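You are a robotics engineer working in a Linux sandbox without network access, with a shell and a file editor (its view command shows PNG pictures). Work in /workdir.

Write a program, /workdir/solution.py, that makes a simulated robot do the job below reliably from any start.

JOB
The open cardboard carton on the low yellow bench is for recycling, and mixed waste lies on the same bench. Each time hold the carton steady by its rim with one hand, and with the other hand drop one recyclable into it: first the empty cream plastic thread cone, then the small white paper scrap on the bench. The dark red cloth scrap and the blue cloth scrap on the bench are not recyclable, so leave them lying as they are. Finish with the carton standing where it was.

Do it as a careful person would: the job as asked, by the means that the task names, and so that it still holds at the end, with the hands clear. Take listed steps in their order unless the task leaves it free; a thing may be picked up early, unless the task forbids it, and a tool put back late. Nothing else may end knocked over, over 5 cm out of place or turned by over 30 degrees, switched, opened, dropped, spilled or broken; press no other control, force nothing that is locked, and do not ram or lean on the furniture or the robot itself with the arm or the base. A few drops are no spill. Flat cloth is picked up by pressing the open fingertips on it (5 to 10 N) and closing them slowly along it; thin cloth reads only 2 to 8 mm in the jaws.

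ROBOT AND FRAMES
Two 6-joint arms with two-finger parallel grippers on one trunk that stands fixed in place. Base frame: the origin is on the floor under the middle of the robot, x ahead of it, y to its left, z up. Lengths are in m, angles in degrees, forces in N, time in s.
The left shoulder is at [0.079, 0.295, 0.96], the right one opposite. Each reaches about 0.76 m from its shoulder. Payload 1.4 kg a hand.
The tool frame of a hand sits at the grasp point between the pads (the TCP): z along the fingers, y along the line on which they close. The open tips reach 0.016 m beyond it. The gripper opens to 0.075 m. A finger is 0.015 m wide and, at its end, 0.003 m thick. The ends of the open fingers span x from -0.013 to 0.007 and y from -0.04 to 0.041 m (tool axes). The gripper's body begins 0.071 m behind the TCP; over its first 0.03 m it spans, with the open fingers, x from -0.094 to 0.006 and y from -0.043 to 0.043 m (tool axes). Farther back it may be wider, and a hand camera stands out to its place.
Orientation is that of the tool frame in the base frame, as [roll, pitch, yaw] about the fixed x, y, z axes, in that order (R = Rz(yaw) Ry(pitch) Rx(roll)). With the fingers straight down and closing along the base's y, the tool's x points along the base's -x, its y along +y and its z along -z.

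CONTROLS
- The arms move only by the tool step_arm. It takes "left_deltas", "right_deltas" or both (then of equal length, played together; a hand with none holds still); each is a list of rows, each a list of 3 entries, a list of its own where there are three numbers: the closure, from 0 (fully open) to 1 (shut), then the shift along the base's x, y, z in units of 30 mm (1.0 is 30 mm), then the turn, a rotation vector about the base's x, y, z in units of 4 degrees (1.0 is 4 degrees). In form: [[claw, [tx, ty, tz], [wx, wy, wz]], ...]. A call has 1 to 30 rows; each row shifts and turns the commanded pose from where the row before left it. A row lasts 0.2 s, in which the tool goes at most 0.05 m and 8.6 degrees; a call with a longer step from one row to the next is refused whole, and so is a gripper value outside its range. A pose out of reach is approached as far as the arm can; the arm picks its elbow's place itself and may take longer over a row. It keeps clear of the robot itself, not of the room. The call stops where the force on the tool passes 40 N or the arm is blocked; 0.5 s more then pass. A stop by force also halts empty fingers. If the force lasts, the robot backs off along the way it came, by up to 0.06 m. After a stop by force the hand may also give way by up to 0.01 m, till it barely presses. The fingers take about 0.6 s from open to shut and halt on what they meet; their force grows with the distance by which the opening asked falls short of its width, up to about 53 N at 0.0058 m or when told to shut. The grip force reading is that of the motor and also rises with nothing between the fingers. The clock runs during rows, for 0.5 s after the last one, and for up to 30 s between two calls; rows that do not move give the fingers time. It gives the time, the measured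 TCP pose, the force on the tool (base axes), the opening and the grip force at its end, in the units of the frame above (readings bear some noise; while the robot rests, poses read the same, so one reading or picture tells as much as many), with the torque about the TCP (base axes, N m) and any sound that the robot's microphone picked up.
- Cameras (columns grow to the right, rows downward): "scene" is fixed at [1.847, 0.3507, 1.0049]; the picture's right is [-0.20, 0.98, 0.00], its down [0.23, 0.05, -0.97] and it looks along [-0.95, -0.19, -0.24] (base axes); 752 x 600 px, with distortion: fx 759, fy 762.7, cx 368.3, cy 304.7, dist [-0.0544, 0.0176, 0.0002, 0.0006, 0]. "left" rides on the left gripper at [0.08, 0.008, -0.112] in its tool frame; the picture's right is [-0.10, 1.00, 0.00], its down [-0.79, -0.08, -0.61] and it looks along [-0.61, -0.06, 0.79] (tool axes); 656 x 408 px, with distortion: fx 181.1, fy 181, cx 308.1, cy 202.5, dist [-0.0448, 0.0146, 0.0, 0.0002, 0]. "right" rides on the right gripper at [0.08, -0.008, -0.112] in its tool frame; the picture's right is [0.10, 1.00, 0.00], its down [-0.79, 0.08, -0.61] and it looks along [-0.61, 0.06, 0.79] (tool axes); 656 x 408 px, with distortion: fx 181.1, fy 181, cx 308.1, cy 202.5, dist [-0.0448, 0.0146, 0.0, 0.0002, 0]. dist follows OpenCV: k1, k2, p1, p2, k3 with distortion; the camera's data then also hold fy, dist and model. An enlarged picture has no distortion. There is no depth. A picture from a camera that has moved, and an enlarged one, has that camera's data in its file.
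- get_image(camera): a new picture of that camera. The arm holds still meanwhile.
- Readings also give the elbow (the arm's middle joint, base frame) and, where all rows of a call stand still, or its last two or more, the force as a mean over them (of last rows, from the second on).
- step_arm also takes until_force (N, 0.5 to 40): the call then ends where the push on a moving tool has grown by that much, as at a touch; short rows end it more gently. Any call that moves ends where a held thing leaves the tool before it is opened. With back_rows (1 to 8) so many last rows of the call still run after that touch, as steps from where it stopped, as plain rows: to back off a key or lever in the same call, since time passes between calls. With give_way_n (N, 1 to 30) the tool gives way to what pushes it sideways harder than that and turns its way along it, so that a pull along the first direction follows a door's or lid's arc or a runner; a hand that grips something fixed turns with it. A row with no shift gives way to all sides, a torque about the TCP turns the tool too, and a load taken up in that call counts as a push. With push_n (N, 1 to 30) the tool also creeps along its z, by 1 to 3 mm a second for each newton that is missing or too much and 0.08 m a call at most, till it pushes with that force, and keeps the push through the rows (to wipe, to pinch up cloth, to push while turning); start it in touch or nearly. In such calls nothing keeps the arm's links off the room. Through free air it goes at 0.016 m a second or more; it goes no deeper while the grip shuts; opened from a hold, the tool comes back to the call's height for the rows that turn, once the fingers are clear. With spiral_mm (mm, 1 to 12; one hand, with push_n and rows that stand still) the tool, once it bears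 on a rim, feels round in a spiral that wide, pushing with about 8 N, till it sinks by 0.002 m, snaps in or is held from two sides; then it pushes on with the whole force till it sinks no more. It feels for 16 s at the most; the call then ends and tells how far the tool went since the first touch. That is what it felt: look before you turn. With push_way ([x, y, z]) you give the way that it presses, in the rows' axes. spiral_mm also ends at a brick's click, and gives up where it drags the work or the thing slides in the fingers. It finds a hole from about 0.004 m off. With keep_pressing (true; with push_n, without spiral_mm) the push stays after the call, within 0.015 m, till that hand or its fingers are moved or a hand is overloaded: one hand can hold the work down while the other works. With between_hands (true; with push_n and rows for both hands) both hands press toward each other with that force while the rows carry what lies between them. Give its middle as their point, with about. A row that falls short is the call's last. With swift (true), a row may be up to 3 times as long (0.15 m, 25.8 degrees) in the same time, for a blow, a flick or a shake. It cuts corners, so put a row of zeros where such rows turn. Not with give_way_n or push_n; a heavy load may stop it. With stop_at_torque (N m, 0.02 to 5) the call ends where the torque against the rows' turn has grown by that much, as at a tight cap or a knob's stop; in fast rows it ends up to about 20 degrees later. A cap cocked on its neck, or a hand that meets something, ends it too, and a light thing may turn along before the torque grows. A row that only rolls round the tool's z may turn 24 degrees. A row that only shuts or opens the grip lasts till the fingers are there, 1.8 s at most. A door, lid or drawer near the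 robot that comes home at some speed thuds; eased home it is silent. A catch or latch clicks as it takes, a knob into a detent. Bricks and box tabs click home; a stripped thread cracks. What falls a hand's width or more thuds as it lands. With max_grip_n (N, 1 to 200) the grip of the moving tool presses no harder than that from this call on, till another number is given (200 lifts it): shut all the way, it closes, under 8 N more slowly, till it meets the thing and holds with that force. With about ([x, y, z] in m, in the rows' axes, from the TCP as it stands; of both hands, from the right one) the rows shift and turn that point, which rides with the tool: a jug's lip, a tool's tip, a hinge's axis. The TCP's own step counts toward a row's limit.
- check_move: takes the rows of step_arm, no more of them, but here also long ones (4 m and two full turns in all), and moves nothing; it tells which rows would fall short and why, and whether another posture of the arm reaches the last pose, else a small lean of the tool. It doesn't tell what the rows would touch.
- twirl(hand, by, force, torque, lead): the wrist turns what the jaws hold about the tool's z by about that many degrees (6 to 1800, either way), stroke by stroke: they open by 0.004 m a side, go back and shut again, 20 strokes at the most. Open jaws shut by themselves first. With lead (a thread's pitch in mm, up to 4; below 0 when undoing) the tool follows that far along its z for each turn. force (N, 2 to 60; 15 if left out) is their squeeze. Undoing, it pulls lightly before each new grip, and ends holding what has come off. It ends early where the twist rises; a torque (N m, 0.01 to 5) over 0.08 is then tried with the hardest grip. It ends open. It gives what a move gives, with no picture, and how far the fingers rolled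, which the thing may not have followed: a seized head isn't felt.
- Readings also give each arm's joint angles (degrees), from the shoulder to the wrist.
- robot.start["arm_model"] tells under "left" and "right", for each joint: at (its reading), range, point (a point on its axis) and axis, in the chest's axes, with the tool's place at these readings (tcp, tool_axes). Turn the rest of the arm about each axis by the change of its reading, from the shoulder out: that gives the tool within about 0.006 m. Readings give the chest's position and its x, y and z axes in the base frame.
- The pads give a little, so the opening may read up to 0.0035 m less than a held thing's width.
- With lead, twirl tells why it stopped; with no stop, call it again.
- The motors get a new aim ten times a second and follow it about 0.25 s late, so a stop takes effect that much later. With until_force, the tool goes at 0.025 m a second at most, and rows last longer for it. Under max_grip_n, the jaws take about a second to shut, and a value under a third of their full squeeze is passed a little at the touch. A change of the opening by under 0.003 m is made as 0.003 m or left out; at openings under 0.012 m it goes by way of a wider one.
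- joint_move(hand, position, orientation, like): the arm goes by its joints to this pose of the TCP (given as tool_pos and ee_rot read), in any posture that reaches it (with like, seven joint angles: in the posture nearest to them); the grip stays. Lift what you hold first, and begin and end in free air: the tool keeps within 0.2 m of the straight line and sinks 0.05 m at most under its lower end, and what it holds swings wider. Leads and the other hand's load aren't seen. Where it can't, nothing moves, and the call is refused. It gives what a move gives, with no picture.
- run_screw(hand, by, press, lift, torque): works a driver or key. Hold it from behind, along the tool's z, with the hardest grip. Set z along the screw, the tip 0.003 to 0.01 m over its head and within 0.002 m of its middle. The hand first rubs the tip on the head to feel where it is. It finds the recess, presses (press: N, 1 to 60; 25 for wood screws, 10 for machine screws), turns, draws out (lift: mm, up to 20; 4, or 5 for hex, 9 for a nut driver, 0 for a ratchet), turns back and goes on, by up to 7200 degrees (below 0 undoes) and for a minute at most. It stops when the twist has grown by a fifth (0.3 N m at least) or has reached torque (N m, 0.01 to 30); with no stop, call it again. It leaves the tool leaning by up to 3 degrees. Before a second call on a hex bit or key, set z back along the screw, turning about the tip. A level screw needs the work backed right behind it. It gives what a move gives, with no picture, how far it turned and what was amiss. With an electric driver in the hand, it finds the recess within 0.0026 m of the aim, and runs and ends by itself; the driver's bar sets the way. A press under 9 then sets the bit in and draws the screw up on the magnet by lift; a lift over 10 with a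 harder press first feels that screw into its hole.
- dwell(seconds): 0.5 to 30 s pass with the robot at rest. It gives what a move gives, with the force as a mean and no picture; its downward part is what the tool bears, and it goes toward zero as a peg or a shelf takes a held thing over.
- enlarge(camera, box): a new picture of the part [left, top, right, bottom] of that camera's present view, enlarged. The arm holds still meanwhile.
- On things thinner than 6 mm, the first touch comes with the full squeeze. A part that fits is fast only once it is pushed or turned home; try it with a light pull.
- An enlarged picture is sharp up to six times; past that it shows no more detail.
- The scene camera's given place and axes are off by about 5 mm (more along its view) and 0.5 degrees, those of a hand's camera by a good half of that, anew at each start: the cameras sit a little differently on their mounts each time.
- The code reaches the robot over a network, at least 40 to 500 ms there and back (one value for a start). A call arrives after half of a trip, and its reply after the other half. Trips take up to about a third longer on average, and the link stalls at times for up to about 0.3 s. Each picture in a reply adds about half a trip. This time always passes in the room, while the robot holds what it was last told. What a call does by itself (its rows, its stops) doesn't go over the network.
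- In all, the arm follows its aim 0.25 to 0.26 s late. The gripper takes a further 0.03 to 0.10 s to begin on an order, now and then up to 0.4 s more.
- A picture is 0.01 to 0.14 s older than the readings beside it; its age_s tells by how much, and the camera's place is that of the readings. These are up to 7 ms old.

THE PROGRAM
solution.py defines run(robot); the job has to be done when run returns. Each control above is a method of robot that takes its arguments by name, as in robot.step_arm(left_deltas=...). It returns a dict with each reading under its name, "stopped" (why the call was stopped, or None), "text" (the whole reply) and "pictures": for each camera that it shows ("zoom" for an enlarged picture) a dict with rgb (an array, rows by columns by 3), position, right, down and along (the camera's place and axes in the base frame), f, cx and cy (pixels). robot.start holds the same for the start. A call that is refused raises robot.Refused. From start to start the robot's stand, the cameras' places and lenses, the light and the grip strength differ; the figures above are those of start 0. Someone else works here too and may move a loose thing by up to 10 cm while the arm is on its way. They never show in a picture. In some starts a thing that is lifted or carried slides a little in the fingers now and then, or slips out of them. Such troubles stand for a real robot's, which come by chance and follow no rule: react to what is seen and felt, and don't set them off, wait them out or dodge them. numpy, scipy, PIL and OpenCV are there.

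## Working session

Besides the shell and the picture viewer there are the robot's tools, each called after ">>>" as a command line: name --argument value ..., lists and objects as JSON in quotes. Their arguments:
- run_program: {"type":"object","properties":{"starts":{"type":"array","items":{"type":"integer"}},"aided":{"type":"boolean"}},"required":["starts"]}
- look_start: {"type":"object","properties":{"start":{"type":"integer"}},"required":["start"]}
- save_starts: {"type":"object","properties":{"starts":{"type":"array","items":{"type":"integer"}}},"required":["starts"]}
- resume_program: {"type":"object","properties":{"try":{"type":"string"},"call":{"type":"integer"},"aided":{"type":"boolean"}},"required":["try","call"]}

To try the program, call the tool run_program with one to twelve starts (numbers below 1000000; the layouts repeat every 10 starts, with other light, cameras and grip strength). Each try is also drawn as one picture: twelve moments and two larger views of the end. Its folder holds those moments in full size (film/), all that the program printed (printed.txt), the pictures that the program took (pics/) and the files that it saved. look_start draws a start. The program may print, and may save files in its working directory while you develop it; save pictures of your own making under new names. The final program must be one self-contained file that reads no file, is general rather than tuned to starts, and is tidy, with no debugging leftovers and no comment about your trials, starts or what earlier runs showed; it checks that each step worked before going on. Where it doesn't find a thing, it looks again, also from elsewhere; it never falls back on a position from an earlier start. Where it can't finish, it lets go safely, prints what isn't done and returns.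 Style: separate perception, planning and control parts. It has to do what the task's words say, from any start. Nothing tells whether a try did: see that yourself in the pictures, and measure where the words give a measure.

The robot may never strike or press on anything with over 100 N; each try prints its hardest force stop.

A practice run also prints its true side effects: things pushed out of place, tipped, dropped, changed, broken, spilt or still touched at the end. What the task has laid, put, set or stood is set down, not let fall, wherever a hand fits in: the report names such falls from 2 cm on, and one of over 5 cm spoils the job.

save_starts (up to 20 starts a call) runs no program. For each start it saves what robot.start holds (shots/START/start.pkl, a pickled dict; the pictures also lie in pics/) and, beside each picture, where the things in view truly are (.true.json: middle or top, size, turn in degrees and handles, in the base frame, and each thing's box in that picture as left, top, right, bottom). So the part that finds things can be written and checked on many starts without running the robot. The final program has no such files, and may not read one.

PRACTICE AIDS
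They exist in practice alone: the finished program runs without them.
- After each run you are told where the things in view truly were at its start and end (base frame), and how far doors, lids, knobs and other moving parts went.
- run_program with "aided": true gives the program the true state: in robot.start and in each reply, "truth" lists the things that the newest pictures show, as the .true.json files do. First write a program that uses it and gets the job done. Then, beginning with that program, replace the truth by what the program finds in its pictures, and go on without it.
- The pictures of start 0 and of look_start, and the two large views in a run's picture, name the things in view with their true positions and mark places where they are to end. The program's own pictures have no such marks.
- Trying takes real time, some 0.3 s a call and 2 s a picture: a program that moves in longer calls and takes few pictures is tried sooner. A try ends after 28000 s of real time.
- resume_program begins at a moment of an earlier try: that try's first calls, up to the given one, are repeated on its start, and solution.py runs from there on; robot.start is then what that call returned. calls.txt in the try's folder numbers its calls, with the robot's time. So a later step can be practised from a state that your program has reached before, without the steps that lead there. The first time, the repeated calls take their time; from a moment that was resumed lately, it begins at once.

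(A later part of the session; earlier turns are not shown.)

```bash
cd /workdir; cat dev/p2_carton.py dev/p3_things.py
```

```text
# --------------------------------------------------------------------------- perception

class View:
    """A picture with its camera; `camera` has the axes right, down and along."""

    def __init__(self, picture, gains):
        axes = np.array([picture["right"], picture["down"], picture["along"]]).T
        self.camera = Pose(np.array(picture["position"], float), Rotation.from_matrix(axes).as_matrix())
        self.focal = np.array([picture["f"], picture.get("fy", picture["f"])], float)
        self.centre = np.array([picture["cx"], picture["cy"]], float)
        self.dist = np.array(picture.get("dist", np.zeros(5)), float)
        self.rgb = cv2.GaussianBlur(np.asarray(picture["rgb"], np.float32), (0, 0), 0.7) * gains
        self.log = np.log(self.rgb + 12.0)
        self.free = np.ones(self.rgb.shape[:2], np.float32)

    def seen_from(self, camera):
        view = copy.copy(self)
        view.camera = camera
        return view

    def project(self, points):
        local = (np.asarray(points) - self.camera.origin) @ self.camera.axes
        flat = np.clip(local[..., :2] / np.maximum(local[..., 2:], 1e-4), -4, 4)
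        r2 = (flat ** 2).sum(-1, keepdims=True)
        return flat * (1 + self.dist[0] * r2 + self.dist[1] * r2 ** 2) * self.focal + self.centre

    def shows(self, pixels):
        return pick(self.free, pixels) > 0.5

    def cover(self, balls):
        """Mark what lies behind these balls as hidden."""
        around = unit(np.array(list(itertools.product((-1.0, 0.0, 1.0), repeat=3))))
        for ball in balls:
            surface = ball[:3] + ball[3] * around
            if ((surface - self.camera.origin) @ self.camera.axes[:, 2]).min() > 0.02:
                cv2.fillConvexPoly(self.free, cv2.convexHull(self.project(surface).astype(np.int32)), 0.0)


def white_balance(picture):
    """Gains that make the commonest colour of a wide view, that of floor and walls, grey."""
    log_rgb = np.log(cv2.blur(np.asarray(picture["rgb"], np.float32), (5, 5)) + 2).reshape(-1, 3)
    tint = log_rgb - log_rgb.mean(1, keepdims=True)
    cast = np.median(tint, axis=0)
    cast = np.median(tint[np.abs(tint - cast).max(1) < 0.08], axis=0)
    return np.exp(-cast)


def pick(image, pixels):
    """An image's values at these pixels, interpolated; zero outside it."""
    flat = pixels.reshape(-1, 2).astype(np.float32)
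    grid = np.pad(flat, ((0, 512 - len(flat) % 512), (0, 0))).reshape(-1, 512, 2)
    values = cv2.remap(image, grid, None, cv2.INTER_LINEAR).reshape((-1,) + image.shape[2:])
    return values[:len(flat)].reshape(pixels.shape[:-1] + image.shape[2:])


def behind_carton(eye, points, margin=0.0):
    """Which points the carton hides from the eye (carton frame)."""
    rays = points - eye
    hidden = np.zeros(rays.shape[:-1], bool)
    for corner, *sides in PANELS:
        normal = np.cross(*sides)
        share = (corner - eye) @ normal / (rays @ normal + 1e-12)
        hit = eye + share[..., None] * rays - corner
        inside = (share > 0) & (share < 1)
        for side in sides:
            length = np.linalg.norm(side)
            inside &= np.abs(hit @ side / length - length / 2) < length / 2 + margin
        hidden |= inside
    return hidden


def carton_lines():
    """The carton's edges: start, way, and for the rim's two edges the side that faces off the rim."""
    plain = np.zeros(3)
    for inset, sign in ((0, 1), (CARTON_WALL, -1)):
        for corner, along, down in carton_walls(inset):
            yield corner, along, sign * unit(np.cross(along, UP))
            yield corner + down, along, plain
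            yield corner, down, plain
    for corner, along, down in carton_flaps():
        yield corner + down, along, plain
        yield corner, down, plain
        yield corner + along, down, plain


@functools.cache
def carton_edges(spacing):
    """Points along those edges, with each one's direction and side."""
    samples = []
    for start, way, side in carton_lines():
        count = max(3, round(np.linalg.norm(way) / spacing))
        samples += [(start + way * (i + 0.5) / count, unit(way), side) for i in range(count)]
    return np.swapaxes(samples, 0, 1)


@dataclass
class CartonFit:
    """Where one camera has the carton, and how far that camera is turned from its reading.

    `state` holds the carton's x, y, z and heading, then the camera's turn as a rotation vector.
    `quality` is the share of the carton's edges that the picture has, `closeness` how well they match.
    """
    state: np.ndarray
    quality: float = 0.0
    closeness: float = 0.0

    @property
    def carton(self):
        return Pose(self.state[:3].copy(), turn("z", self.state[3]))

    @property
    def skew(self):
        return Rotation.from_rotvec(self.state[4:], degrees=True).as_matrix()

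    def truly(self, read, pivot=None):
        """The carton-frame pose of something that is read at this base-frame pose."""
        pivot = read.origin if pivot is None else pivot
        return self.carton.inverse() @ Pose(pivot - self.skew @ pivot, self.skew) @ read

    def as_read(self, pose):
        """The base-frame reading that the tool has at this carton-frame pose."""
        placed = self.carton @ pose
        return Pose(placed.origin, self.skew.T @ placed.axes)


def find_edges(view, pixels, normals, darker, reach):
    """Along each normal: the offset to the likeliest edge, and whether there is one.

    `darker` is 1 where the picture should darken along the normal, -1 against it, 0 if unknown.
    """
    offsets = np.arange(-reach - 1.5, reach + 1.6, 0.5)
    line = pixels[:, None] + offsets[:, None] * normals[:, None]
    tangents = normals[:, None, ::-1] * [1, -1]
    profile = np.mean([pick(view.log, line + side * tangents) for side in (-1.5, 0, 1.5)], axis=0)
    rise = profile[:, 2:] - profile[:, :-2]
    slope = np.linalg.norm(rise, axis=-1)
    middle, offsets = slope[:, 1:-1], offsets[2:-2]
    peaks = (middle >= slope[:, 2:]) & (middle > slope[:, :-2]) & (middle > 0.03)
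    merit = peaks * np.sqrt(np.minimum(middle, 0.25)) * np.exp(-(offsets / reach) ** 2)
    merit[rise[:, 1:-1, 0] * darker[:, None] > 0] *= 0.5
    return offsets[merit.argmax(1)], merit.max(1) > 0


GOOD_FIT, FAIR_FIT = 0.74, 0.6
WIDE_REACHES = (12, 9, 7, 5, 4, 3, 3, 3)


def refine_carton(view, pivot, guess, prior, spread, reaches=WIDE_REACHES):
    """Pull the carton's edges onto the picture's, from `guess`, keeping near `prior`."""
    points, ways, sides = carton_edges(0.007)
    steps = np.array([1e-4] * 3 + [1e-2] * 4)

    def placed(state):
        return view.seen_from(CartonFit(state).truly(view.camera, pivot))

    state = guess.copy()
    for reach in reaches:
        local = placed(state)
        pixels = local.project(points)
        seen = view.shows(pixels) & ~behind_carton(local.camera.origin, points)
        if seen.sum() < 30:
            return CartonFit(state)
        normals = unit(local.project(points + 1e-3 * ways) - pixels)[seen, ::-1] * [1, -1]
        pixels = pixels[seen]
        darker = np.sign(((local.project(points + 1e-3 * sides)[seen] - pixels) * normals).sum(1))
        offsets, found = find_edges(view, pixels, normals, darker, reach)
        slopes = np.stack([((placed(state + nudge).project(points[seen]) - pixels) * normals).sum(1)
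                           for nudge in np.diag(steps)], axis=1) / steps
        change = np.zeros(7)
        for _ in range(4):
            weights = 0.1 * found / (1 + ((offsets - slopes @ change) / (0.35 * reach)) ** 2)
            change = np.linalg.solve(slopes.T * weights @ slopes + np.diag(spread ** -2.0),
                                     slopes.T @ (weights * offsets) + (prior - state) / spread ** 2)
        state += change
    slack = 0.7 + 0.002 * view.focal[0] / np.linalg.norm(points[seen] - local.camera.origin, axis=1)
    misses = np.where(found, np.abs(offsets - slopes @ change) / slack, np.inf)
    return CartonFit(state, np.mean(misses < 1), np.mean(np.exp(-2 * misses ** 2)))


def track_carton(view, pivot, last, spread):
    """Find the carton near where it last was, from several starting guesses."""
    nudges = np.diag(spread)[[0, 1, 2, 4, 5]]
    guesses = last + np.concatenate([np.zeros((1, 7)), nudges, -nudges])
    fits = [refine_carton(view, pivot, guess, last, spread, reaches)
            for guess in guesses for reaches in (WIDE_REACHES, WIDE_REACHES[3:])]
    return max(fits, key=lambda fit: fit.closeness - 0.004 * (((fit.state - last) / spread) ** 2).sum())


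def is_cardboard(log_rgb):
    red_over_green = log_rgb[..., 0] - log_rgb[..., 1]
    green_over_blue = log_rgb[..., 1] - log_rgb[..., 2]
    return (red_over_green > 0.07) & (green_over_blue > 0.06) & (red_over_green > 0.3 * green_over_blue)


def cardboard_share(view):
    """How much of the carton's mouth, as placed in this view, has the colour of cardboard."""
    xs = np.linspace(-0.45, 0.1, 8) * CARTON_LENGTH
    ys = np.linspace(-0.4, 0.4, 6) * CARTON_WIDTH
    pixels = view.project([(x, y, CARTON_HEIGHT) for x in xs for y in ys])
    seen = view.shows(pixels)
    return is_cardboard(pick(view.log, pixels))[seen].mean() if seen.sum() > 8 else 0.0


def edge_nearness(view, sectors):
    """For each direction of edge, a map that is 1 on such edges and fades away from them."""
    gx, gy = (cv2.Sobel(view.log, cv2.CV_32F, *order) for order in ((1, 0), (0, 1)))
    edges = cv2.Canny((gx * 400).astype(np.int16), (gy * 400).astype(np.int16), 50, 130, L2gradient=True) > 0
    direction = np.arctan2(2 * (gx * gy).sum(-1), (gx ** 2 - gy ** 2).sum(-1)) / 2 + np.pi / 2
    maps = []
    for sector in range(sectors):
        aligned = np.abs(np.sin(direction - sector * np.pi / sectors)) < np.sin(0.9 * np.pi / sectors)
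        distance = cv2.distanceTransform((~(edges & aligned)).astype(np.uint8), cv2.DIST_L2, 3)
        maps.append(np.where(view.free > 0, np.exp(-distance / 5), 0.3))
    return np.pad(maps, ((0, 0), (1, 1), (1, 1)), constant_values=0.25)


def search_carton(view, pivot, skew, spread):
    """Find the carton with no guess of its place; `skew` is the camera's turn as far as it is known."""
    view_in_base = view.seen_from(CartonFit(np.r_[0, 0, 0, 0, skew]).truly(view.camera, pivot))
    grid = np.mgrid[0.15:0.9:0.012, -0.5:0.5:0.012].reshape(2, -1).T
    spots = np.c_[grid, np.full(len(grid), BENCH_HEIGHT)]
    cardboard = cv2.blur(is_cardboard(view.log) * view.free, (61, 61))
    spots = spots[pick(cardboard, view_in_base.project(spots + CARTON_HEIGHT * UP)) > 0.15]
    if not len(spots):
        return None
    sectors = 12
    nearness = edge_nearness(view, sectors)
    points, ways, _ = carton_edges(0.03)
    upper = (points[:, 2] > CARTON_HEIGHT - LONG_FLAP_DOWN - 0.001) & (np.abs(ways[:, 2]) < 0.99)
    guesses = []
    for heading in range(-180, 180, 6):
        axes = turn("z", heading)
        placed = spots[:, None] + points[upper] @ axes.T
        pixels = view_in_base.project(placed)
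        run = view_in_base.project(placed + 1e-3 * ways[upper] @ axes.T) - pixels
        sector = np.round(np.arctan2(run[..., 1], run[..., 0]) * sectors / np.pi).astype(int) % sectors
        cells = np.clip(np.round(pixels).astype(int) + 1, 0, np.array(nearness.shape[:0:-1]) - 1)
        scores = nearness[sector, cells[..., 1], cells[..., 0]].mean(1)
        guesses += [(scores[i], np.r_[spots[i], heading, skew]) for i in np.argsort(-scores)[:3]]
    guesses.sort(key=lambda guess: -guess[0])
    fits = [refine_carton(view, pivot, state, state, spread) for _, state in guesses[:12]]
    fits = [fit for fit in fits
            if fit.quality >= GOOD_FIT and cardboard_share(view.seen_from(fit.truly(view.camera, pivot))) > 0.5]
    return max(fits, key=lambda fit: fit.closeness, default=None)


def mount_offset(views):
    """How far a hand's camera sits from its stated place, from the outline of the open fingers.

    The views have their cameras in the tool frame.
    """
    outline = np.array([[-0.036, 0.0375, -0.026], [-0.022, 0.0375, -0.005], [-0.004, 0.0375, 0.014],
                        [0.005, 0.0395, 0.0165], [0.005, 0.0425, 0.012], [0.005, 0.048, -0.008],
                        [0.005, 0.055, -0.029], [0.005, 0.0605, -0.043]])
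    shares = np.linspace(0.1, 0.9, 5)[:, None, None]
    offsets = np.mgrid[-12:13, -8:9, -12:13].reshape(3, -1).T * 0.001
    score = -0.15 * len(views) * ((offsets / 0.004) ** 2).sum(1)
    for side in (1, -1):
        corners = outline * [1, side, 1]
        points = corners[:-1] + shares * np.diff(corners, axis=0)
        outward = side * unit(np.diff(views[0].project(corners), axis=0))[:, ::-1] * [1, -1]
        pixels = views[0].project(points - offsets[:, None, None])
        for view in views:
            bright = view.log.max(-1)
            contrast = pick(bright, pixels + 1.5 * outward) - pick(bright, pixels - 1.5 * outward)
            score += np.clip(contrast, -0.2, 1.0).sum((1, 2))
    return offsets[score.argmax()]


class TopView:
    """An area and a border round it, redrawn from straight above as if all lay at one height."""

    def __init__(self, view, area, height, cell=0.0015):
        xs, ys = (np.arange(-side / 2 - 0.03, side / 2 + 0.03, cell) for side in area.size)
        self.points = area.pose.place(np.stack(np.broadcast_arrays(xs[:, None], ys, 0.0), axis=-1))
        self.points[..., 2] = height
        pixels = view.project(self.points)
        self.cell = cell
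        self.log = np.log(pick(view.rgb, pixels) + 3)
        self.seen = view.shows(pixels) & ~behind_carton(view.camera.origin, self.points, 0.003)
        if area is CARTON_FLOOR:
            self.seen &= area.holds(self.points)
        else:
            self.seen &= ~CARTON_FLOOR.holds(self.points, CARTON_WALL)
        self.within = self.seen & area.holds(self.points, 0.005)

    def blobs(self, mask, smallest, largest):
        """The connected parts of a mask whose areas (square metres) lie in a range."""
        mask = cv2.morphologyEx((mask & self.seen).astype(np.uint8), cv2.MORPH_OPEN, np.ones((3, 3)))
        count, labels, stats, _ = cv2.connectedComponentsWithStats(mask)
        blobs = [labels == i for i in range(1, count)
                 if smallest < stats[i, cv2.CC_STAT_AREA] * self.cell ** 2 < largest]
        return [blob for blob in blobs if self.within[blob].mean() > 0.5]

    def around(self, blob):
        distance = self.cell * cv2.distanceTransform((~blob).astype(np.uint8), cv2.DIST_L2, 3)
        return self.seen & (distance > 0.004) & (distance < 0.012)


def yellowness(log_rgb):
    return (log_rgb[..., 0] + log_rgb[..., 1]) / 2 - log_rgb[..., 2]


def find_bench(views):
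    """The pose of the bench's top: the rectangle of its size that holds the most yellow."""
    cell, span = 0.004, 1.2
    votes = 0
    for view in views:
        top = TopView(view, Area(CARTON_FLOOR.pose, (span, span)), 0.0, cell)
        votes = votes + top.seen * np.where(yellowness(top.log) > 0.25, 1.0, -0.5)
    middle = len(votes) / 2
    fits = []
    for heading in np.arange(-90.0, 90.0):
        warp = cv2.getRotationMatrix2D((middle, middle), -heading, 1)
        share = cv2.blur(cv2.warpAffine(votes, warp, votes.shape),
                         (round(BENCH_LENGTH / cell), round(BENCH_DEPTH / cell)), borderType=cv2.BORDER_CONSTANT)
        centre = (np.array(np.unravel_index(share.argmax(), share.shape)) - middle) * cell
        fits.append((share.max(), heading, centre))
    share, heading, centre = max(fits, key=lambda fit: fit[0])
    if share < 0.3:
        return None
    return Pose(turn("z", heading) @ np.r_[centre, 0], turn("z", heading))


@dataclass
class Thing:
    """A loose thing. A cone's pose is at its foot, z along its axis; a scrap's is under its middle."""
    name: str
    pose: Pose

    @property
    def upright(self):
        return self.pose.axes[2, 2] > 0.9

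    @property
    def middle(self):
        return self.pose.place([0, 0, (CONE_HEIGHT if self.name == CONE else PAPER_HEIGHT) / 2])

    @property
    def balls(self):
        if self.name == CONE:
            heights = np.linspace(0.018, CONE_HEIGHT - 0.01, 6)
            return place_balls(self.pose, np.array([[0, 0, z, cone_radius(z) + 0.002] for z in heights]))
        corners = itertools.product((-0.01, 0.01), repeat=2)
        return place_balls(self.pose, np.array([[x, y, 0.002, 0.01] for x, y in corners]))


def cone_radius(height):
    return CONE_FOOT_RADIUS + (CONE_TOP_RADIUS - CONE_FOOT_RADIUS) * height / CONE_HEIGHT


def find_standing_cone(view, area):
    """A standing cone shows a pale ring round a dark hole at the height of its top."""
    top = TopView(view, area, CONE_HEIGHT)
    blue = np.ascontiguousarray(top.log[..., 2])
    angles = np.radians(np.arange(0, 360, 20))

    def circle(radius):
        shifts = np.c_[np.cos(angles), np.sin(angles)] * radius / top.cell
        return np.array([cv2.warpAffine(blue, np.c_[np.eye(2), shift], blue.shape[::-1],
                                        borderMode=cv2.BORDER_REPLICATE) for shift in shifts])

    ring = np.maximum(circle(CONE_TOP_RADIUS - 0.0005), circle(CONE_TOP_RADIUS - 0.002))
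    over_hole = np.percentile(ring - circle(CONE_TOP_RADIUS - 0.008), 15, axis=0)
    over_outside = np.percentile(ring - circle(CONE_TOP_RADIUS + 0.005), 25, axis=0)
    score = np.sqrt(np.maximum(over_hole, 0) * np.maximum(over_outside, 0)) * top.within
    best = np.unravel_index(score.argmax(), score.shape)
    if score[best] < 0.25:
        return None
    near = (score > 0.8 * score[best]) & (np.linalg.norm(top.points - top.points[best], axis=-1) < 0.01)
    return Thing(CONE, Pose(top.points[near].mean(0) * [1, 1, 0], np.eye(3)))


def find_lying_cone(view, area):
    """A fallen cone shows as a tapering outline that is paler than the ground on both sides."""
    middle_radius = cone_radius(CONE_HEIGHT / 2)
    top = TopView(view, area, middle_radius, cell=0.003)
    if top.within.sum() < 200:
        return None
    ground = max(np.percentile(yellowness(top.log)[top.within], 70), 0.2)
    log_rgb = np.log(cv2.GaussianBlur(view.rgb, (0, 0), 0.8) + 3)
    lit = log_rgb[..., 2] > np.median(top.log[top.within][:, 2]) - 0.6
    pale = (np.clip(1 - yellowness(log_rgb) / ground, -0.2, 0.6) * lit).astype(np.float32)
    spots = top.points[top.within & (cv2.blur(pick(pale, view.project(top.points)), (7, 7)) > 0.25)]
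    if not len(spots):
        return None
    stations = np.linspace(-0.42, 0.42, 7) * CONE_HEIGHT
    radii = cone_radius(stations + CONE_HEIGHT / 2)[:, None]
    dip = np.degrees(np.arctan((CONE_FOOT_RADIUS - CONE_TOP_RADIUS) / CONE_HEIGHT))

    def step(inside, outside):
        pixels = view.project([inside, outside])
        seen = view.shows(pixels).all(0) & ~behind_carton(view.camera.origin, np.array([inside, outside])).any(0)
        return np.where(seen, np.minimum(pick(pale, pixels[0]) - pick(pale, pixels[1]), 0.4), 0.08)

    best_score, best = 0.19, None
    for heading in range(0, 360, 6):
        axes = turn("z", heading) @ turn("y", 90 + dip)
        axis = axes[:, 2]
        line = spots[:, None] + stations[:, None] * axis
        across = unit(np.cross(axis, line - view.camera.origin))
        flanks = [step(line + side * across * (radii - 0.005), line + side * across * (radii + 0.004)).mean(1)
                  for side in (1, -1)]
        ends = [step(spots + end * axis * (CONE_HEIGHT / 2 - 0.012), spots + end * axis * (CONE_HEIGHT / 2 + 0.02))
                for end in (1, -1)]
        score = 0.3 * np.min(flanks, axis=0) + 0.5 * np.mean(flanks, axis=0) + 0.2 * np.mean(ends, axis=0)
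        if score.max() > best_score:
            best_score = score.max()
            best = Thing(CONE, Pose(spots[score.argmax()] - axis * CONE_HEIGHT / 2, axes))
    return best


def find_paper(view, area):
    """The paper is a small colourless patch, no darker than the yellow or brown ground round it."""
    top = TopView(view, area, PAPER_HEIGHT / 2)
    yellow = yellowness(top.log)
    found = []
    for blob in top.blobs(yellow < 0.16, 0.35 * PAPER_SIZE ** 2, 2.2 * PAPER_SIZE ** 2):
        around = top.around(blob)
        ground = around & (yellow > 0.16)
        if ground.sum() < max(0.6 * around.sum(), 40):
            continue
        lightness = (np.median(top.log[blob], axis=0) - np.median(top.log[ground], axis=0))[:2].mean()
        centre, sides, heading = cv2.minAreaRect(top.points[blob][:, :2].astype(np.float32))
        if lightness > -0.1 and max(sides) < 1.8 * PAPER_SIZE and np.median(yellow[blob]) < 0.1:
            found.append((lightness, Thing(PAPER, Pose(np.r_[centre, 0], turn("z", heading)))))
    return max(found, key=lambda pair: pair[0])[1] if found else None


def find_cloths(view, area):
    """The cloth scraps are small patches, darker than the ground round them and not yellow."""
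    top = TopView(view, area, PAPER_HEIGHT / 2)
    cloths = []
    for blob in top.blobs(top.log[..., 1] - top.log[..., 2] < 0.15, 0.0004, 0.003):
        around = top.around(blob)
        compact = np.ptp(top.points[blob], axis=0).max() < 0.07
        if compact and around.any() and np.median(top.log[blob][:, 1]) < np.median(top.log[around][:, 1]) - 0.2:
            cloths.append(Thing("cloth", Pose(top.points[blob].mean(0) * [1, 1, 0], np.eye(3))))
    return cloths


def find_thing(name, view, area):
    if name == PAPER:
        return find_paper(view, area)
    return find_standing_cone(view, area) or find_lying_cone(view, area)
```

```bash
cd /workdir; cat dev/p4_plan.py dev/p5_ctrl.py; cat dev/tail.py dev/build.sh dev/edit.py
```

```text
# ----------------------------------------------------------------------------- planning

class Setback(Exception):
    """A step that did not work; the message says why."""


class Arm:
    """Kinematics of one arm, in the base frame."""

    ELBOW, LEAST_BEND, LIMIT_MARGIN = 2, 22.0, 4.0

    def __init__(self, start, side):
        model = start["arm_model"][side]
        chest = Pose(np.array(start["chest position"]), np.array(start["chest axes"]).T)
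        self.real = np.linalg.norm(model["axis"], axis=1) > 0.5
        self.rest = np.radians(model["at"])[self.real]
        limits = np.array(model["range"])[self.real] + [self.LIMIT_MARGIN, -self.LIMIT_MARGIN]
        self.limits = np.radians(limits).T
        self.points = chest.place(model["point"])[self.real]
        self.axes = unit(np.array(model["axis"]) @ chest.axes.T)[self.real]
        tool_axes = Rotation.from_matrix(np.array(model["tool_axes"]).T).as_matrix()
        self.tool = chest @ Pose(np.array(model["tcp"]), tool_axes)

    def forward(self, joints):
        """The tool's pose, and each joint's point and axis."""
        link = Pose(np.zeros(3), np.eye(3))
        points, axes = [], []
        for point, axis, angle in zip(self.points, self.axes, joints - self.rest):
            points.append(link.place(point))
            axes.append(link.axes @ axis)
            spin = cv2.Rodrigues(axis * angle)[0]
            link = link @ Pose(point - spin @ point, spin)
        return link @ self.tool, np.array(points), np.array(axes)

    def solve(self, target, joints, least_bend=LEAST_BEND):
        """Joints near the given ones that reach a pose with the elbow still bent, or None."""
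        for _ in range(30):
            tool, points, axes = self.forward(joints)
            error = np.r_[target.origin - tool.origin, 0.3 * cv2.Rodrigues(target.axes @ tool.axes.T)[0][:, 0]]
            if np.linalg.norm(error) < 5e-4:
                return joints if joints[self.ELBOW] > np.radians(least_bend) else None
            slopes = np.r_[np.cross(axes, tool.origin - points).T, 0.3 * axes.T]
            change = np.linalg.solve(slopes.T @ slopes + 1e-4 * np.eye(len(joints)), slopes.T @ error)
            joints = np.clip(joints + change * 0.35 / max(0.35, np.abs(change).max()), *self.limits)
        return None

    def balls(self, joints):
        """Balls along the forearm and the wrist."""
        elbow, wrist, motor, neck = self.forward(joints)[1][self.ELBOW:]
        centres = np.r_[np.linspace(elbow, wrist, 6), [motor, neck]]
        return np.c_[centres, [0.04] * 5 + [0.047, 0.04, 0.037]]


def tool_axes(heading, tilt, lean=0.0):
    """Fingers down, then tilted ahead, leant sideways and turned to a heading (degrees)."""
    return turn("z", heading) @ turn("x", lean) @ turn("y", -tilt) @ np.diag([-1.0, 1.0, -1.0])


def backed_off(pose, distance):
    return pose.shifted(-distance * pose.axes[:, 2])


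def panel_distance(points, panels):
    offsets = points[..., None, :] - panels[:, 0]
    for sides in (panels[:, 1], panels[:, 2]):
        shares = np.clip((offsets * sides).sum(-1) / (sides ** 2).sum(-1), 0, 1)
        offsets = offsets - shares[..., None] * sides
    return np.linalg.norm(offsets, axis=-1).min(-1)


def bench_panels(bench):
    """The rails at the bench's ends, and beyond them the limits of the space known to be free."""
    panels = []
    for end in (1, -1):
        for beyond, depth, height in ((0.0, BENCH_DEPTH + 0.02, RAIL_HEIGHT), (0.025, BENCH_DEPTH + 0.02, RAIL_HEIGHT),
                                      (0.05, 1.0, 2 * RAIL_HEIGHT)):
            corner = bench.place([-depth / 2, end * (BENCH_LENGTH / 2 + beyond), 0]) * [1, 1, 0]
            panels.append([corner, depth * bench.axes[:, 0], height * UP])
    return np.array(panels)


@dataclass
class Option:
    """A pose for a hand, its opening there, the pose it comes from, and how awkward it is."""
    pose: Pose
    opening: float
    entry: Pose
    cost: float


class Planner:
    """Chooses poses and routes for one hand, in the carton's frame."""

    LEAST_GAP = 0.003

    def __init__(self, arm, joints, fit, bench, obstacles):
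        self.arm, self.joints, self.fit, self.obstacles = arm, joints, fit, obstacles
        self.panels = np.concatenate([PANELS, bench_panels(bench)])
        self.from_base = fit.carton.inverse()
        self.shoulder = self.from_base.place(arm.points[0])

    def bearing(self, point):
        way = point - self.shoulder
        return np.degrees(np.arctan2(way[1], way[0]))

    def gaps(self, centres, radii):
        """How far each of these balls is from the nearest obstacle."""
        to_balls = (cdist(centres.reshape(-1, 3), self.obstacles[:, :3]) - self.obstacles[:, 3]).min(1)
        return np.minimum(panel_distance(centres, self.panels), to_balls.reshape(centres.shape[:-1])) - radii

    def hand_gaps(self, poses, balls):
        centres = np.array([pose.place(balls[:, :3]) for pose in poses])
        camera_heights = np.array([pose.place(CAMERA_BALLS[-1, :3])[2] for pose in poses]) - CAMERA_BALLS[-1, 3]
        return np.minimum(self.gaps(centres, balls[:, 3]).min(1), camera_heights)

    def reaches(self, poses, least_bend=Arm.LEAST_BEND):
        """Whether the arm can pass through these poses with its links clear."""
        joints = self.joints
        for pose in poses:
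            joints = self.arm.solve(self.fit.as_read(pose), joints, least_bend)
            if joints is None:
                return False
            links = place_balls(self.from_base, self.arm.balls(joints))
            if self.gaps(links[:, :3], links[:, 3]).min() < 0:
                return False
        return True

    @staticmethod
    def crowding(gaps):
        return 10 * np.exp(-np.maximum(gaps, -0.02) / 0.008)

    def choose(self, options, balls_for, purpose):
        """The reachable option that best combines room to spare with little awkwardness."""
        rated = []
        for option in options:
            stages = [option.entry.shifted(share * (option.pose.origin - option.entry.origin)) for share in (0, 0.5, 1)]
            gap = self.hand_gaps(stages, balls_for(option.opening)).min()
            if gap > self.LEAST_GAP:
                rated.append((option.cost + self.crowding(gap), option))
        for _, option in sorted(rated, key=lambda pair: pair[0]):
            if self.reaches([option.pose, option.entry]):
                return option
        raise Setback(f"there is no clear pose within reach to {purpose}")

    def viewpoint(self, point):
        options = []
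        for tilt, back, rise in itertools.product(range(0, 45, 5), (0, 0.03, 0.06), (0, 0.05)):
            ahead = self.from_base.axes[:, 0]
            pose = Pose(point - back * ahead + rise * UP, self.from_base.axes @ tool_axes(0, tilt))
            options.append(Option(pose, JAW_SPAN, pose, tilt / 15 + back / 0.04 + rise / 0.05))
        return self.choose(options, hand_balls, "look at the bench").pose

    def rim_hold(self):
        """Astride the top of the long wall on this arm's side, toward the end that is nearer."""
        end, side = np.sign(self.shoulder[:2])
        depth = 0.018
        thickness = CARTON_WALL
        if side < 0:
            thickness += FLAP_GAP + depth * LONG_FLAP_OUT / LONG_FLAP_DOWN
        across = side * (CARTON_WIDTH / 2 - CARTON_WALL + thickness / 2)
        options = []
        for from_end, tilt in itertools.product((0.036, 0.045, 0.06, 0.08), range(0, 45, 5)):
            axes = tool_axes(0 if end < 0 else 180, tilt)
            tips = np.array([end * (CARTON_LENGTH / 2 - from_end), across, CARTON_HEIGHT - depth])
            pose = Pose(tips - axes @ FINGERTIPS, axes)
            options.append(Option(pose, 0.055, pose.shifted(0.05 * UP), abs(tilt - 25) / 20 + from_end / 0.02))
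        return self.choose(options, hand_balls, "hold the rim")

    def grasp(self, thing):
        if thing.name == PAPER:
            options = self.paper_grasps(thing)
        elif thing.upright:
            options = self.standing_cone_grasps(thing)
        else:
            options = self.lying_cone_grasps(thing)
        return self.choose(options, hand_balls, f"take the {thing.name}")

    def standing_cone_grasps(self, cone):
        bearing = self.bearing(cone.pose.origin)
        for swing, tilt, lean, below_top, opening in itertools.product(
                range(-90, 91, 15), range(10, 55, 7), (0, -5, 5), (0.035, 0.027, 0.018), (0.07, 0.06)):
            axes = tool_axes(bearing + swing, tilt, lean)
            pose = Pose(cone.pose.origin + (CONE_HEIGHT - below_top) * UP + 0.002 * axes[:, 0], axes)
            cost = (abs(swing) / 120 + ((tilt - 31) / 14) ** 2 + abs(lean) / 6 + (0.035 - below_top) / 0.01
                    + (0.07 - opening) / 0.02)
            yield Option(pose, opening, backed_off(pose, 0.025).shifted(0.06 * UP), cost)

    def lying_cone_grasps(self, cone):
        middle = cone.pose.place([0, 0, 0.5 * CONE_HEIGHT])
        along = np.degrees(np.arctan2(*cone.pose.axes[1::-1, 2]))
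        for flip, askew, tilt, lean, opening in itertools.product(
                (0, 180), (0, -12, 12), range(-40, 50, 10), range(-30, 31, 10), (0.075, 0.065)):
            heading = along + flip + askew
            axes = tool_axes(heading, tilt, lean)
            pose = Pose(middle + 0.003 * axes[:, 0], axes)
            lowest = pose.place([FINGERTIPS + [0, side * opening / 2, 0] for side in (1, -1)])[:, 2].min()
            pose = pose.shifted(max(0, 0.007 - lowest) * UP)
            swing = abs((heading - self.bearing(middle) + 180) % 360 - 180)
            cost = swing / 90 + abs(askew) / 12 + abs(tilt) / 50 + abs(lean) / 15 + (0.075 - opening) / 0.02
            if swing < 125:
                yield Option(pose, opening, backed_off(pose, 0.07), cost)

    def paper_grasps(self, paper):
        bearing = self.bearing(paper.pose.origin)
        square = np.degrees(np.arctan2(*paper.pose.axes[1::-1, 0]))
        for askew, tilt, lean, opening in itertools.product(
                range(0, 360, 10), range(-20, 55, 5), (0, -5, 5), (0.06, 0.05)):
            swing = abs((square + askew - bearing + 180) % 360 - 180)
            if swing < 110:
                axes = tool_axes(square + askew, tilt, lean)
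                pose = Pose(paper.pose.origin - axes @ FINGERTIPS, axes)
                cost = (swing / 120 + abs((askew + 45) % 90 - 45) / 40 + abs(tilt - 15) / 30 + abs(lean) / 3
                        + (0.06 - opening) / 0.015)
                yield Option(pose, opening, backed_off(pose, 0.06), cost)

    def release(self, opening, load):
        """Over the carton's mouth, with the load (balls in the tool frame) as far in as it goes."""
        options = []
        for x, y, swing, tilt, height in itertools.product(
                np.arange(-0.06, 0.07, 0.02), (-0.015, 0, 0.015), (-25, 0, 25), range(15, 65, 8),
                (-0.02, 0.0, 0.025, 0.05)):
            point = np.array([x, y, CARTON_HEIGHT + height])
            pose = Pose(point, tool_axes(self.bearing(point) + swing, tilt))
            carried = pose.place(load[:, :3])
            lowest = (carried[:, 2] - load[:, 3]).min()
            if CARTON_FLOOR.holds(carried, -0.015 - load[:, 3:]).all() and lowest < CARTON_HEIGHT - 0.005:
                entry = pose.shifted((CARTON_HEIGHT + 0.03 - lowest) * UP)
                options.append(Option(pose, opening, entry, height / 0.06 + abs(y) / 0.04 + abs(x) / 0.2 + abs(swing) / 100))
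        balls = np.concatenate([hand_balls(min(opening + RELEASE_SLACK, JAW_SPAN)), load])
        return self.choose(options, lambda _: balls, "let go over the carton")

    def route(self, start, goal, balls):
        """Poses to pass on the way from start to goal, going over whatever lies between."""
        routes = [[goal]]
        inward = unit((self.shoulder - (start.origin + goal.origin) / 2) * [1, 1, 0])
        asides = [np.zeros(3)] + [0.03 * turn("z", angle) @ inward for angle in (0, 90, -90)]
        higher = max(start.origin[2], goal.origin[2])
        heights = {higher, higher + 0.02} | {max(higher, CARTON_HEIGHT + over) for over in (0.05, 0.11, 0.18)}
        for height, out, back in itertools.product(sorted(heights), asides, asides):
            up = start.shifted(out + (height - start.origin[2]) * UP)
            over = goal.shifted(back + (height - goal.origin[2]) * UP)
            if out.any():
                routes += [[up, over, goal], [start.shifted(out), up, over, goal]]
            else:
                routes += [[Pose(up.origin, axes), over, goal] for axes in (start.axes, goal.axes)]
        least = min(self.LEAST_GAP, self.hand_gaps([start], balls)[0] - 0.002)
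        rated = []
        for stops in routes:
            poses = between([start] + stops, 0.015, 6.0)
            gaps = self.hand_gaps(poses, balls)
            if gaps.min() > least:
                rated.append(((0.5 + self.crowding(gaps)).sum(), stops, poses))
        for _, stops, poses in sorted(rated, key=lambda entry: entry[0]):
            if self.reaches(poses[::2], least_bend=10):
                return stops
        raise Setback("there is no clear way for the hand")


def between(stops, longest_shift, widest_turn):
    """Poses in even steps through the stops, leaving out the first."""
    poses = []
    for start, end in zip(stops, stops[1:]):
        shift, spin = start.way_to(end)
        count = int(np.ceil(max(np.linalg.norm(shift) / longest_shift, np.linalg.norm(spin) / widest_turn) - 1e-6))
        shares = np.arange(1, count + 1)[:, None] / max(count, 1)
        poses += [Pose(start.origin + share * shift, cv2.Rodrigues(np.radians(share * spin))[0] @ start.axes)
                  for share in shares]
    return poses or [stops[-1]]


# ------------------------------------------------------------------------------ control

class Hand:
    """One arm with its gripper and camera. Poses given to it are true ones, in the carton's frame."""

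    FIRST_SPREAD = np.array([0.05, 0.05, 0.015, 10.0, 4.0, 4.0, 4.0])
    MOVED_SPREAD = np.array([0.05, 0.05, 0.008, 10.0, 2.0, 2.0, 1.0])
    TRACK_SPREAD = np.array([0.006, 0.006, 0.004, 0.2, 1.2, 1.2, 1.2])

    def __init__(self, robot, side, readings):
        self.robot, self.side, self.readings = robot, side, readings
        self.arm = Arm(robot.start, side)
        self.home = self.aim = self.read_pose
        self.closure = 0.0
        self.fit = None
        picture = robot.start["pictures"][side]
        self.gains = white_balance(picture)
        self.finger_views = []
        self.mount = np.zeros(3)

    def reading(self, name):
        return np.array(self.readings[f"{self.side}_{name}"])

    @property
    def read_pose(self):
        axes = Rotation.from_euler("xyz", self.reading("ee_rot"), degrees=True).as_matrix()
        return Pose(self.reading("tool_pos"), axes)

    @property
    def pose(self):
        return self.fit.truly(self.read_pose)

    @property
    def opening(self):
        return float(self.reading("grip_width"))

    @property
    def joints(self):
        return np.radians(self.reading("joint angles"))[self.arm.real]

    @property
    def balls(self):
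        """Hand and forearm as balls in the base frame."""
        pose = self.fit.carton @ self.pose if self.fit else self.read_pose
        return np.concatenate([place_balls(pose, hand_balls(self.opening)), self.arm.balls(self.joints)])

    def photograph(self):
        """A new view, its camera in the base frame and the hand's own outline marked as hidden."""
        view = View(self.robot.get_image(camera=self.side)["pictures"][self.side], self.gains)
        tool = self.read_pose
        if self.opening > JAW_SPAN - 0.001 and len(self.finger_views) < 3:
            self.finger_views.append(view.seen_from(tool.inverse() @ view.camera))
            self.mount = mount_offset(self.finger_views)
        view.camera = view.camera.shifted(tool.axes @ self.mount)
        view.cover(place_balls(tool, np.concatenate([finger_balls(self.opening), PALM_BALLS])))
        return view

    def look(self, search=False):
        """Take a picture and find the carton in it. Gives the view in the carton's frame, or None."""
        view, pivot = self.photograph(), self.read_pose.origin
        if self.fit is None:
            fit = search_carton(view, pivot, np.zeros(3), self.FIRST_SPREAD)
        else:
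            fit = track_carton(view, pivot, self.fit.state, self.TRACK_SPREAD)
            if fit.quality < GOOD_FIT and search:
                fit = search_carton(view, pivot, self.fit.state[4:], self.MOVED_SPREAD)
        if fit is None or fit.quality < FAIR_FIT:
            return None
        self.fit = fit
        return view.seen_from(fit.truly(view.camera, pivot))

    def play(self, rows, **options):
        """Run rows of step_arm; gives why they were stopped, or None."""
        for first in range(0, len(rows), 30):
            reply = self.robot.step_arm(**{f"{self.side}_deltas": rows[first:first + 30]}, **options)
            self.readings.update(reply)
            if reply["stopped"]:
                self.aim = self.read_pose
                return reply["stopped"]
        return None

    def still_rows(self, count):
        return [[self.closure, [0, 0, 0], [0, 0, 0]]] * count

    def steer(self, aims, speed):
        """Lead the commanded pose through these base-frame poses."""
        rows = []
        for pose in between([self.aim] + aims, 0.2 * speed, 6.0):
            shift, spin = self.aim.way_to(pose)
            rows.append([self.closure, (shift / 0.03).tolist(), (spin / 4).tolist()])
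            self.aim = pose
        stopped = self.play(rows)
        if stopped:
            raise Setback(f"the {self.side} arm was stopped: {stopped}")

    def move(self, stops, speed=0.12):
        self.steer([self.fit.as_read(stop) for stop in stops], speed)

    def settle(self, pose, tolerance=0.0025):
        """Go to a pose, then take up what the soft joints leave over."""
        self.move([pose], speed=0.06)
        for _ in range(4):
            error = self.fit.as_read(pose).origin - self.read_pose.origin
            if np.linalg.norm(error) < tolerance:
                return
            if np.linalg.norm(error) > 0.025:
                raise Setback(f"the {self.side} hand does not get to where it is sent")
            self.steer([self.aim.shifted(0.8 * error)], 0.03)

    def set_jaws(self, opening, **options):
        closure = float(np.clip(1 - opening / JAW_SPAN, 0, 1))
        if closure != self.closure:
            self.closure = closure
            self.play(self.still_rows(2), **options)

    def grip(self, force):
        """Close gently; stopping short of shut keeps the first touch light on thin card."""
        self.set_jaws(0.002, max_grip_n=force)
        self.wait(0.5)

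    def grips(self, thinnest, thickest):
        return thinnest < self.opening < thickest and self.reading("grip_force") > 1.5

    def touch_down(self, force):
        self.play(self.still_rows(6), push_n=force, push_way=[0, 0, -1])
        self.aim = self.read_pose

    def wait(self, seconds):
        self.readings.update(self.robot.dwell(seconds=seconds))




# ---- development logging
import pickle as _pk, time as _tm, traceback as _tb
np.set_printoptions(precision=3, suppress=True, linewidth=200)
_plain_run = run
_LOG = []; _TXT = []; _VIEWS = []
def _say(*a): _TXT.append(' '.join(str(x) for x in a))
def _pz(p):
    e = Rotation.from_matrix(p.axes @ np.diag([-1., 1, -1])).as_euler('ZXY', degrees=True)
    return f'{(p.origin*1000).round().astype(int)} h{e[0]:.0f} t{-e[2]:.0f} l{e[1]:.1f}'
class _Proxy:
    def __init__(s, r): s.r = r; s.start = r.start; s.Refused = r.Refused; s.n = 0
    def __getattr__(s, name):
        def f(**k):
            r = getattr(s.r, name)(**k); s.n += 1; _LOG.append((name, k, r))
            if name == 'step_arm':
                h = 'left' if 'left_deltas' in k else 'right'; rows = k[h + '_deltas']
                extra = {a: b for a, b in r.items() if a not in s.start and 'allow' not in a and a != 'truth' and 'mean' not in a}
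                _say(f'  #{s.n} t{r["t"]} {h[0]} n{len(rows)} c{rows[-1][0]:.2f} d{(np.sum([x[1] for x in rows],0)*30).round().astype(int)} {({a:b for a,b in k.items() if "deltas" not in a}) or ""} p{r[h+"_tool_pos"]} F{r[h+"_contact_force"]} w{r[h+"_grip_width"]} g{r[h+"_grip_force"]}', r['stopped'] or '', extra or '')
            elif name == 'dwell':
                _say(f'  #{s.n} t{r["t"]} dwell', [(r[h+"_grip_width"], r[h+"_grip_force"]) for h in ('left', 'right')], {a: b for a, b in r.items() if a not in s.start and 'allow' not in a and a != 'truth' and 'mean' not in a} or '')
            elif name in ('get_image', 'enlarge') and 'truth' in r:
                _say(f'  #{s.n} truth', [(o['name'].split()[-1][:4] if 'scrap' not in o['name'] else 'pap', o['centre'], o.get('yaw'), o.get('tilt')) for o in r['truth'] if 'thread' in o['name'] or 'paper' in o['name']])
            return r
        return f
def _wrap(owner, name, show):
    g = globals(); f = getattr(owner, name) if owner else g[name]
    def w(*a, **k):
        t = _tm.process_time()
        try: r = f(*a, **k)
        except Setback as e: _say(name, 'SETBACK', e); raise
        _say(name, show(a, r), f'({_tm.process_time()-t:.1f}s)'); return r
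    setattr(owner, name, w) if owner else g.__setitem__(name, w)
def _ft(a, r):
    return f'#{len(_LOG)} {a[0]} {"inside" if a[2] is CARTON_FLOOR else "bench"} ' + (f'{(r.pose.origin*1000).round(1)} z{r.pose.axes[:,2].round(2)}' if r else 'None')
_wrap(Hand, 'look', lambda a, r: f'#{len(_LOG)} {a[0].side} ' + (f'{a[0].fit.state[:3].round(4).tolist()} {a[0].fit.state[3:].round(1)} q{a[0].fit.quality:.2f} at {_pz(a[0].pose)}' if r else 'LOST'))
_wrap(None, 'find_thing', _ft)
_wrap(Overview, 'carton_change', lambda a, r: f'{(r*[1000,1000,1000,1]).round(1)} q{a[0].fit and a[0].fit.quality:.2f}')
_wrap(None, 'search_carton', lambda a, r: r and f'{r.state} q{r.quality:.2f}')
_wrap(None, 'find_bench', lambda a, r: r and f'{r.origin} {r.axes[:2,0]}')
_wrap(None, 'find_cloths', lambda a, r: [c.pose.origin[:2] for c in r])
_wrap(Planner, 'choose', lambda a, r: f'{a[3]}: {_pz(r.pose)} open {r.opening} gap {a[0].hand_gaps([r.pose], a[2](r.opening))}')
_wrap(Planner, 'route', lambda a, r: f'{[(p.origin*1000).round().astype(int).tolist() for p in r]} gap {a[0].hand_gaps(between([a[1]]+r,.015,6), a[3]).min():.3f}')
def run(robot):
    try: _plain_run(_Proxy(robot))
    except Exception: print(_tb.format_exc()[-700:])
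    open('trace.txt', 'w').write('\n'.join(_TXT) + '\n')
    _pk.dump([('start', {}, robot.start)] + _LOG, open('log.pkl', 'wb'))
#!/bin/bash
cd /workdir; cat dev/p[1-9]_*.py > dev/core.py
if [ "$1" = final ]; then cp dev/core.py solution.py; else cat dev/core.py dev/tail.py $1 > solution.py; fi
python3 -c "import solution"
def sub(path,pairs):
    path='/workdir/dev/'+path
    s=open(path).read()
    for a,b in pairs:
        if isinstance(a,tuple):
            i=s.index(a[0]);j=s.index(a[1],i) if a[1] else len(s);s=s[:i]+b+s[j:]
        else:
            assert a in s,(path,a)
            s=s.replace(a,b)
    open(path,'w').write(s)
```

```bash
cd /workdir; ls runs/005*; ls runs/005*/pics runs/005*/film; cat dev/replay.py dev/lib.py dev/montage.py dev/crop.py
```

```text
calls.txt
film
film.png
log.pkl
pics
printed.txt
solution.py
trace.txt
runs/005_start4/film:
00_0s.png
01_11s.png
02_22s.png
03_34s.png
04_46s.png
05_57s.png
06_66s.png
07_78s.png
08_92s.png
09_105s.png
10_119s.png
11_119s.png

runs/005_start4/pics:
000_left.json
000_left.png
000_right.json
000_right.png
000_scene.json
000_scene.png
001_left.json
001_left.png
002_right.json
002_right.png
005_right.json
005_right.png
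008_scene.json
008_scene.png
009_left.json
009_left.png
013_left.json
013_left.png
021_right.json
021_right.png
045_left.json
045_left.png
047_left.json
047_left.png
051_scene.json
051_scene.png
052_right.json
052_right.png
055_right.json
055_right.png
064_left.json
064_left.png
069_left.json
069_left.png
091_right.json
091_right.png
094_scene.json
094_scene.png
"""replay(run) yields (call number, hand, view or None, reply, job) for each hand picture of a logged run."""
import sys; sys.path.insert(0,'/workdir/dev')
import core as C, numpy as np, pickle, cv2, glob
from montage import montage
np.set_printoptions(precision=3,suppress=True,linewidth=190)
class Fake:
    def __init__(s,d): s.start=d; s.now=d
    def get_image(s,camera): return s.now
def replay(run):
    log=pickle.load(open(glob.glob(f'/workdir/runs/{int(run):03d}_*')[0]+'/log.pkl','rb'))
    r=Fake(log[0][2]);j=C.Job(r);j.survey()
    for n,(name,k,rep) in enumerate(log):
        if 'left_tool_pos' in rep: j.hands[0].readings.update(rep)
        if name=='get_image' and k['camera']!='scene' and n>2:
            h=j.hands[k['camera']=='right'];r.now=rep
            yield n,h,(j.look(h) if hasattr(j,'look') else h.look()),rep,j
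def overlay(h,v,rep):
    im=np.ascontiguousarray(rep['pictures'][h.side]['rgb'][...,::-1])
    if v is None:
        v=h.photograph();v=v.seen_from(h.fit.truly(v.camera,h.read_pose.origin))
    P=C.carton_edges(.007)[0];P=P[~C.behind_carton(v.camera.origin,P)];q=v.project(P)
    for x in q[v.shows(q)]: im[int(round(x[1]))%408,int(round(x[0]))%656]=(255,0,255)
    return im
if __name__=='__main__':
    ims=[]
    for a in sys.argv[1:]:
        run,ns=a.split(':');ns=list(map(int,ns.split(',')))
        for n,h,v,rep,j in replay(run):
            if n in ns:
                im=overlay(h,v,rep)[:300,60:560].copy();cv2.putText(im,f'{run}#{n} {"LOST" if v is None else round(h.fit.quality,2)}',(5,292),0,.5,(0,255,255));ims.append(im)
            if n>=max(ns): break
    cv2.imwrite('/workdir/view/a.png',montage(ims,min(3,len(ims))))
import numpy as np, cv2, pickle, json
from scipy.spatial.transform import Rotation as Rot
def load(s): return pickle.load(open(f'/workdir/shots/{s}/start.pkl','rb'))
def truth(s):
    out={}
    for c in ['scene','left','right']:
        for o in json.load(open(f'/workdir/shots/{s}/pics/000_{c}.true.json'))['things']:
            out.setdefault(o['name'],o)
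    return out
def cam(p):
    R=np.array([p['right'],p['down'],p['along']],float)
    u,_,vt=np.linalg.svd(R); R=u@vt
    K=np.array([[p['f'],0,p['cx']],[0,p.get('fy',p['f']),p['cy']],[0,0,1]])
    return R,np.array(p['position'],float),K,np.array(p.get('dist',np.zeros(5)),float)
def proj(p,X):
    R,c,K,d=cam(p); X=np.atleast_2d(X).astype(float)
    return cv2.projectPoints((X-c)@R.T,np.zeros(3),np.zeros(3),K,d)[0].reshape(-1,2)
def ray(p,uv):
    R,c,K,d=cam(p); n=cv2.undistortPoints(np.array(uv,float).reshape(-1,1,2),K,d).reshape(-1,2)
    v=np.c_[n,np.ones(len(n))]@R
    return c,v/np.linalg.norm(v,axis=1,keepdims=True)
def onz(p,uv,z):
    c,v=ray(p,uv); return c+v*((z-c[2])/v[:,2:3])
class Arm:
    def __init__(s,start,side):
        m=start['arm_model'][side]; keep=[i for i,a in enumerate(m['axis']) if np.linalg.norm(a)>.5]
        c=np.array(start['chest position']); s.keep=keep
        s.at=np.radians(m['at'])[keep]; s.rng=np.radians(m['range'])[keep]
        s.pt=np.array(m['point'])[keep]+c; ax=np.array(m['axis'])[keep]; s.ax=ax/np.linalg.norm(ax,axis=1,keepdims=True)
        s.tcp=np.array(m['tcp'])+c; s.R=Rot.from_matrix(np.array(m['tool_axes']).T).as_matrix()
    def fk(s,q):
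        R=np.eye(3);t=np.zeros(3);P=[];A=[]
        for p,a,d in zip(s.pt,s.ax,q-s.at):
            P.append(R@p+t);A.append(R@a)
            r=cv2.Rodrigues(a*d)[0]; t=t+R@(p-r@p); R=R@r
        return R@s.tcp+t,R@s.R,np.array(P),np.array(A)
    def ik(s,p,R,q=None):
        q=s.at.copy() if q is None else q.copy()
        for i in range(80):
            x,r,P,A=s.fk(q)
            e=np.r_[p-x,0.3*cv2.Rodrigues(R@r.T)[0].ravel()]
            if np.linalg.norm(e)<1e-4: break
            J=np.r_[np.cross(A,x-P).T,0.3*A.T]
            dq=np.linalg.solve(J.T@J+1e-4*np.eye(6),J.T@e)
            q=np.clip(q+dq*min(1,0.3/np.abs(dq).max()),s.rng[:,0],s.rng[:,1])
        return q,np.linalg.norm(e)
DOWN=np.diag([-1.,1,-1])
def tool(yaw,tilt,side=0):
    return Rot.from_euler('z',yaw,degrees=True).as_matrix()@Rot.from_euler('x',side,degrees=True).as_matrix()@Rot.from_euler('y',-tilt,degrees=True).as_matrix()@DOWN
import sys,cv2,numpy as np
def montage(ims,cols,scale=1.0):
    ims=[cv2.resize(i,None,fx=scale,fy=scale,interpolation=cv2.INTER_AREA if scale<1 else cv2.INTER_CUBIC) for i in ims]
    h=max(i.shape[0] for i in ims); w=max(i.shape[1] for i in ims)
    rows=(len(ims)+cols-1)//cols
    o=np.zeros((rows*h,cols*w,3),np.uint8)
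    for k,i in enumerate(ims):
        o[k//cols*h:k//cols*h+i.shape[0],k%cols*w:k%cols*w+i.shape[1]]=i
    return o
if __name__=='__main__':
    out,cols,scale=sys.argv[1],int(sys.argv[2]),float(sys.argv[3])
    ims=[]
    for f in sys.argv[4:]:
        i=cv2.imread(f); cv2.putText(i,f[-32:],(5,18),0,0.55,(0,255,255),1); ims.append(i)
    cv2.imwrite(out,montage(ims,cols,scale))
import sys,cv2,numpy as np
sys.path.insert(0,'dev')
from montage import montage
out,cols,scale=sys.argv[1],int(sys.argv[2]),float(sys.argv[3])
l,t,r,b=map(int,sys.argv[4].split(','))
ims=[]
for f in sys.argv[5:]:
    i=cv2.imread(f)[t:b,l:r]; i=cv2.resize(i,None,fx=scale,fy=scale,interpolation=cv2.INTER_CUBIC); cv2.putText(i,f[-32:],(5,18),0,0.5,(0,255,255),1); ims.append(i)
cv2.imwrite(out,montage(ims,cols,1))
```

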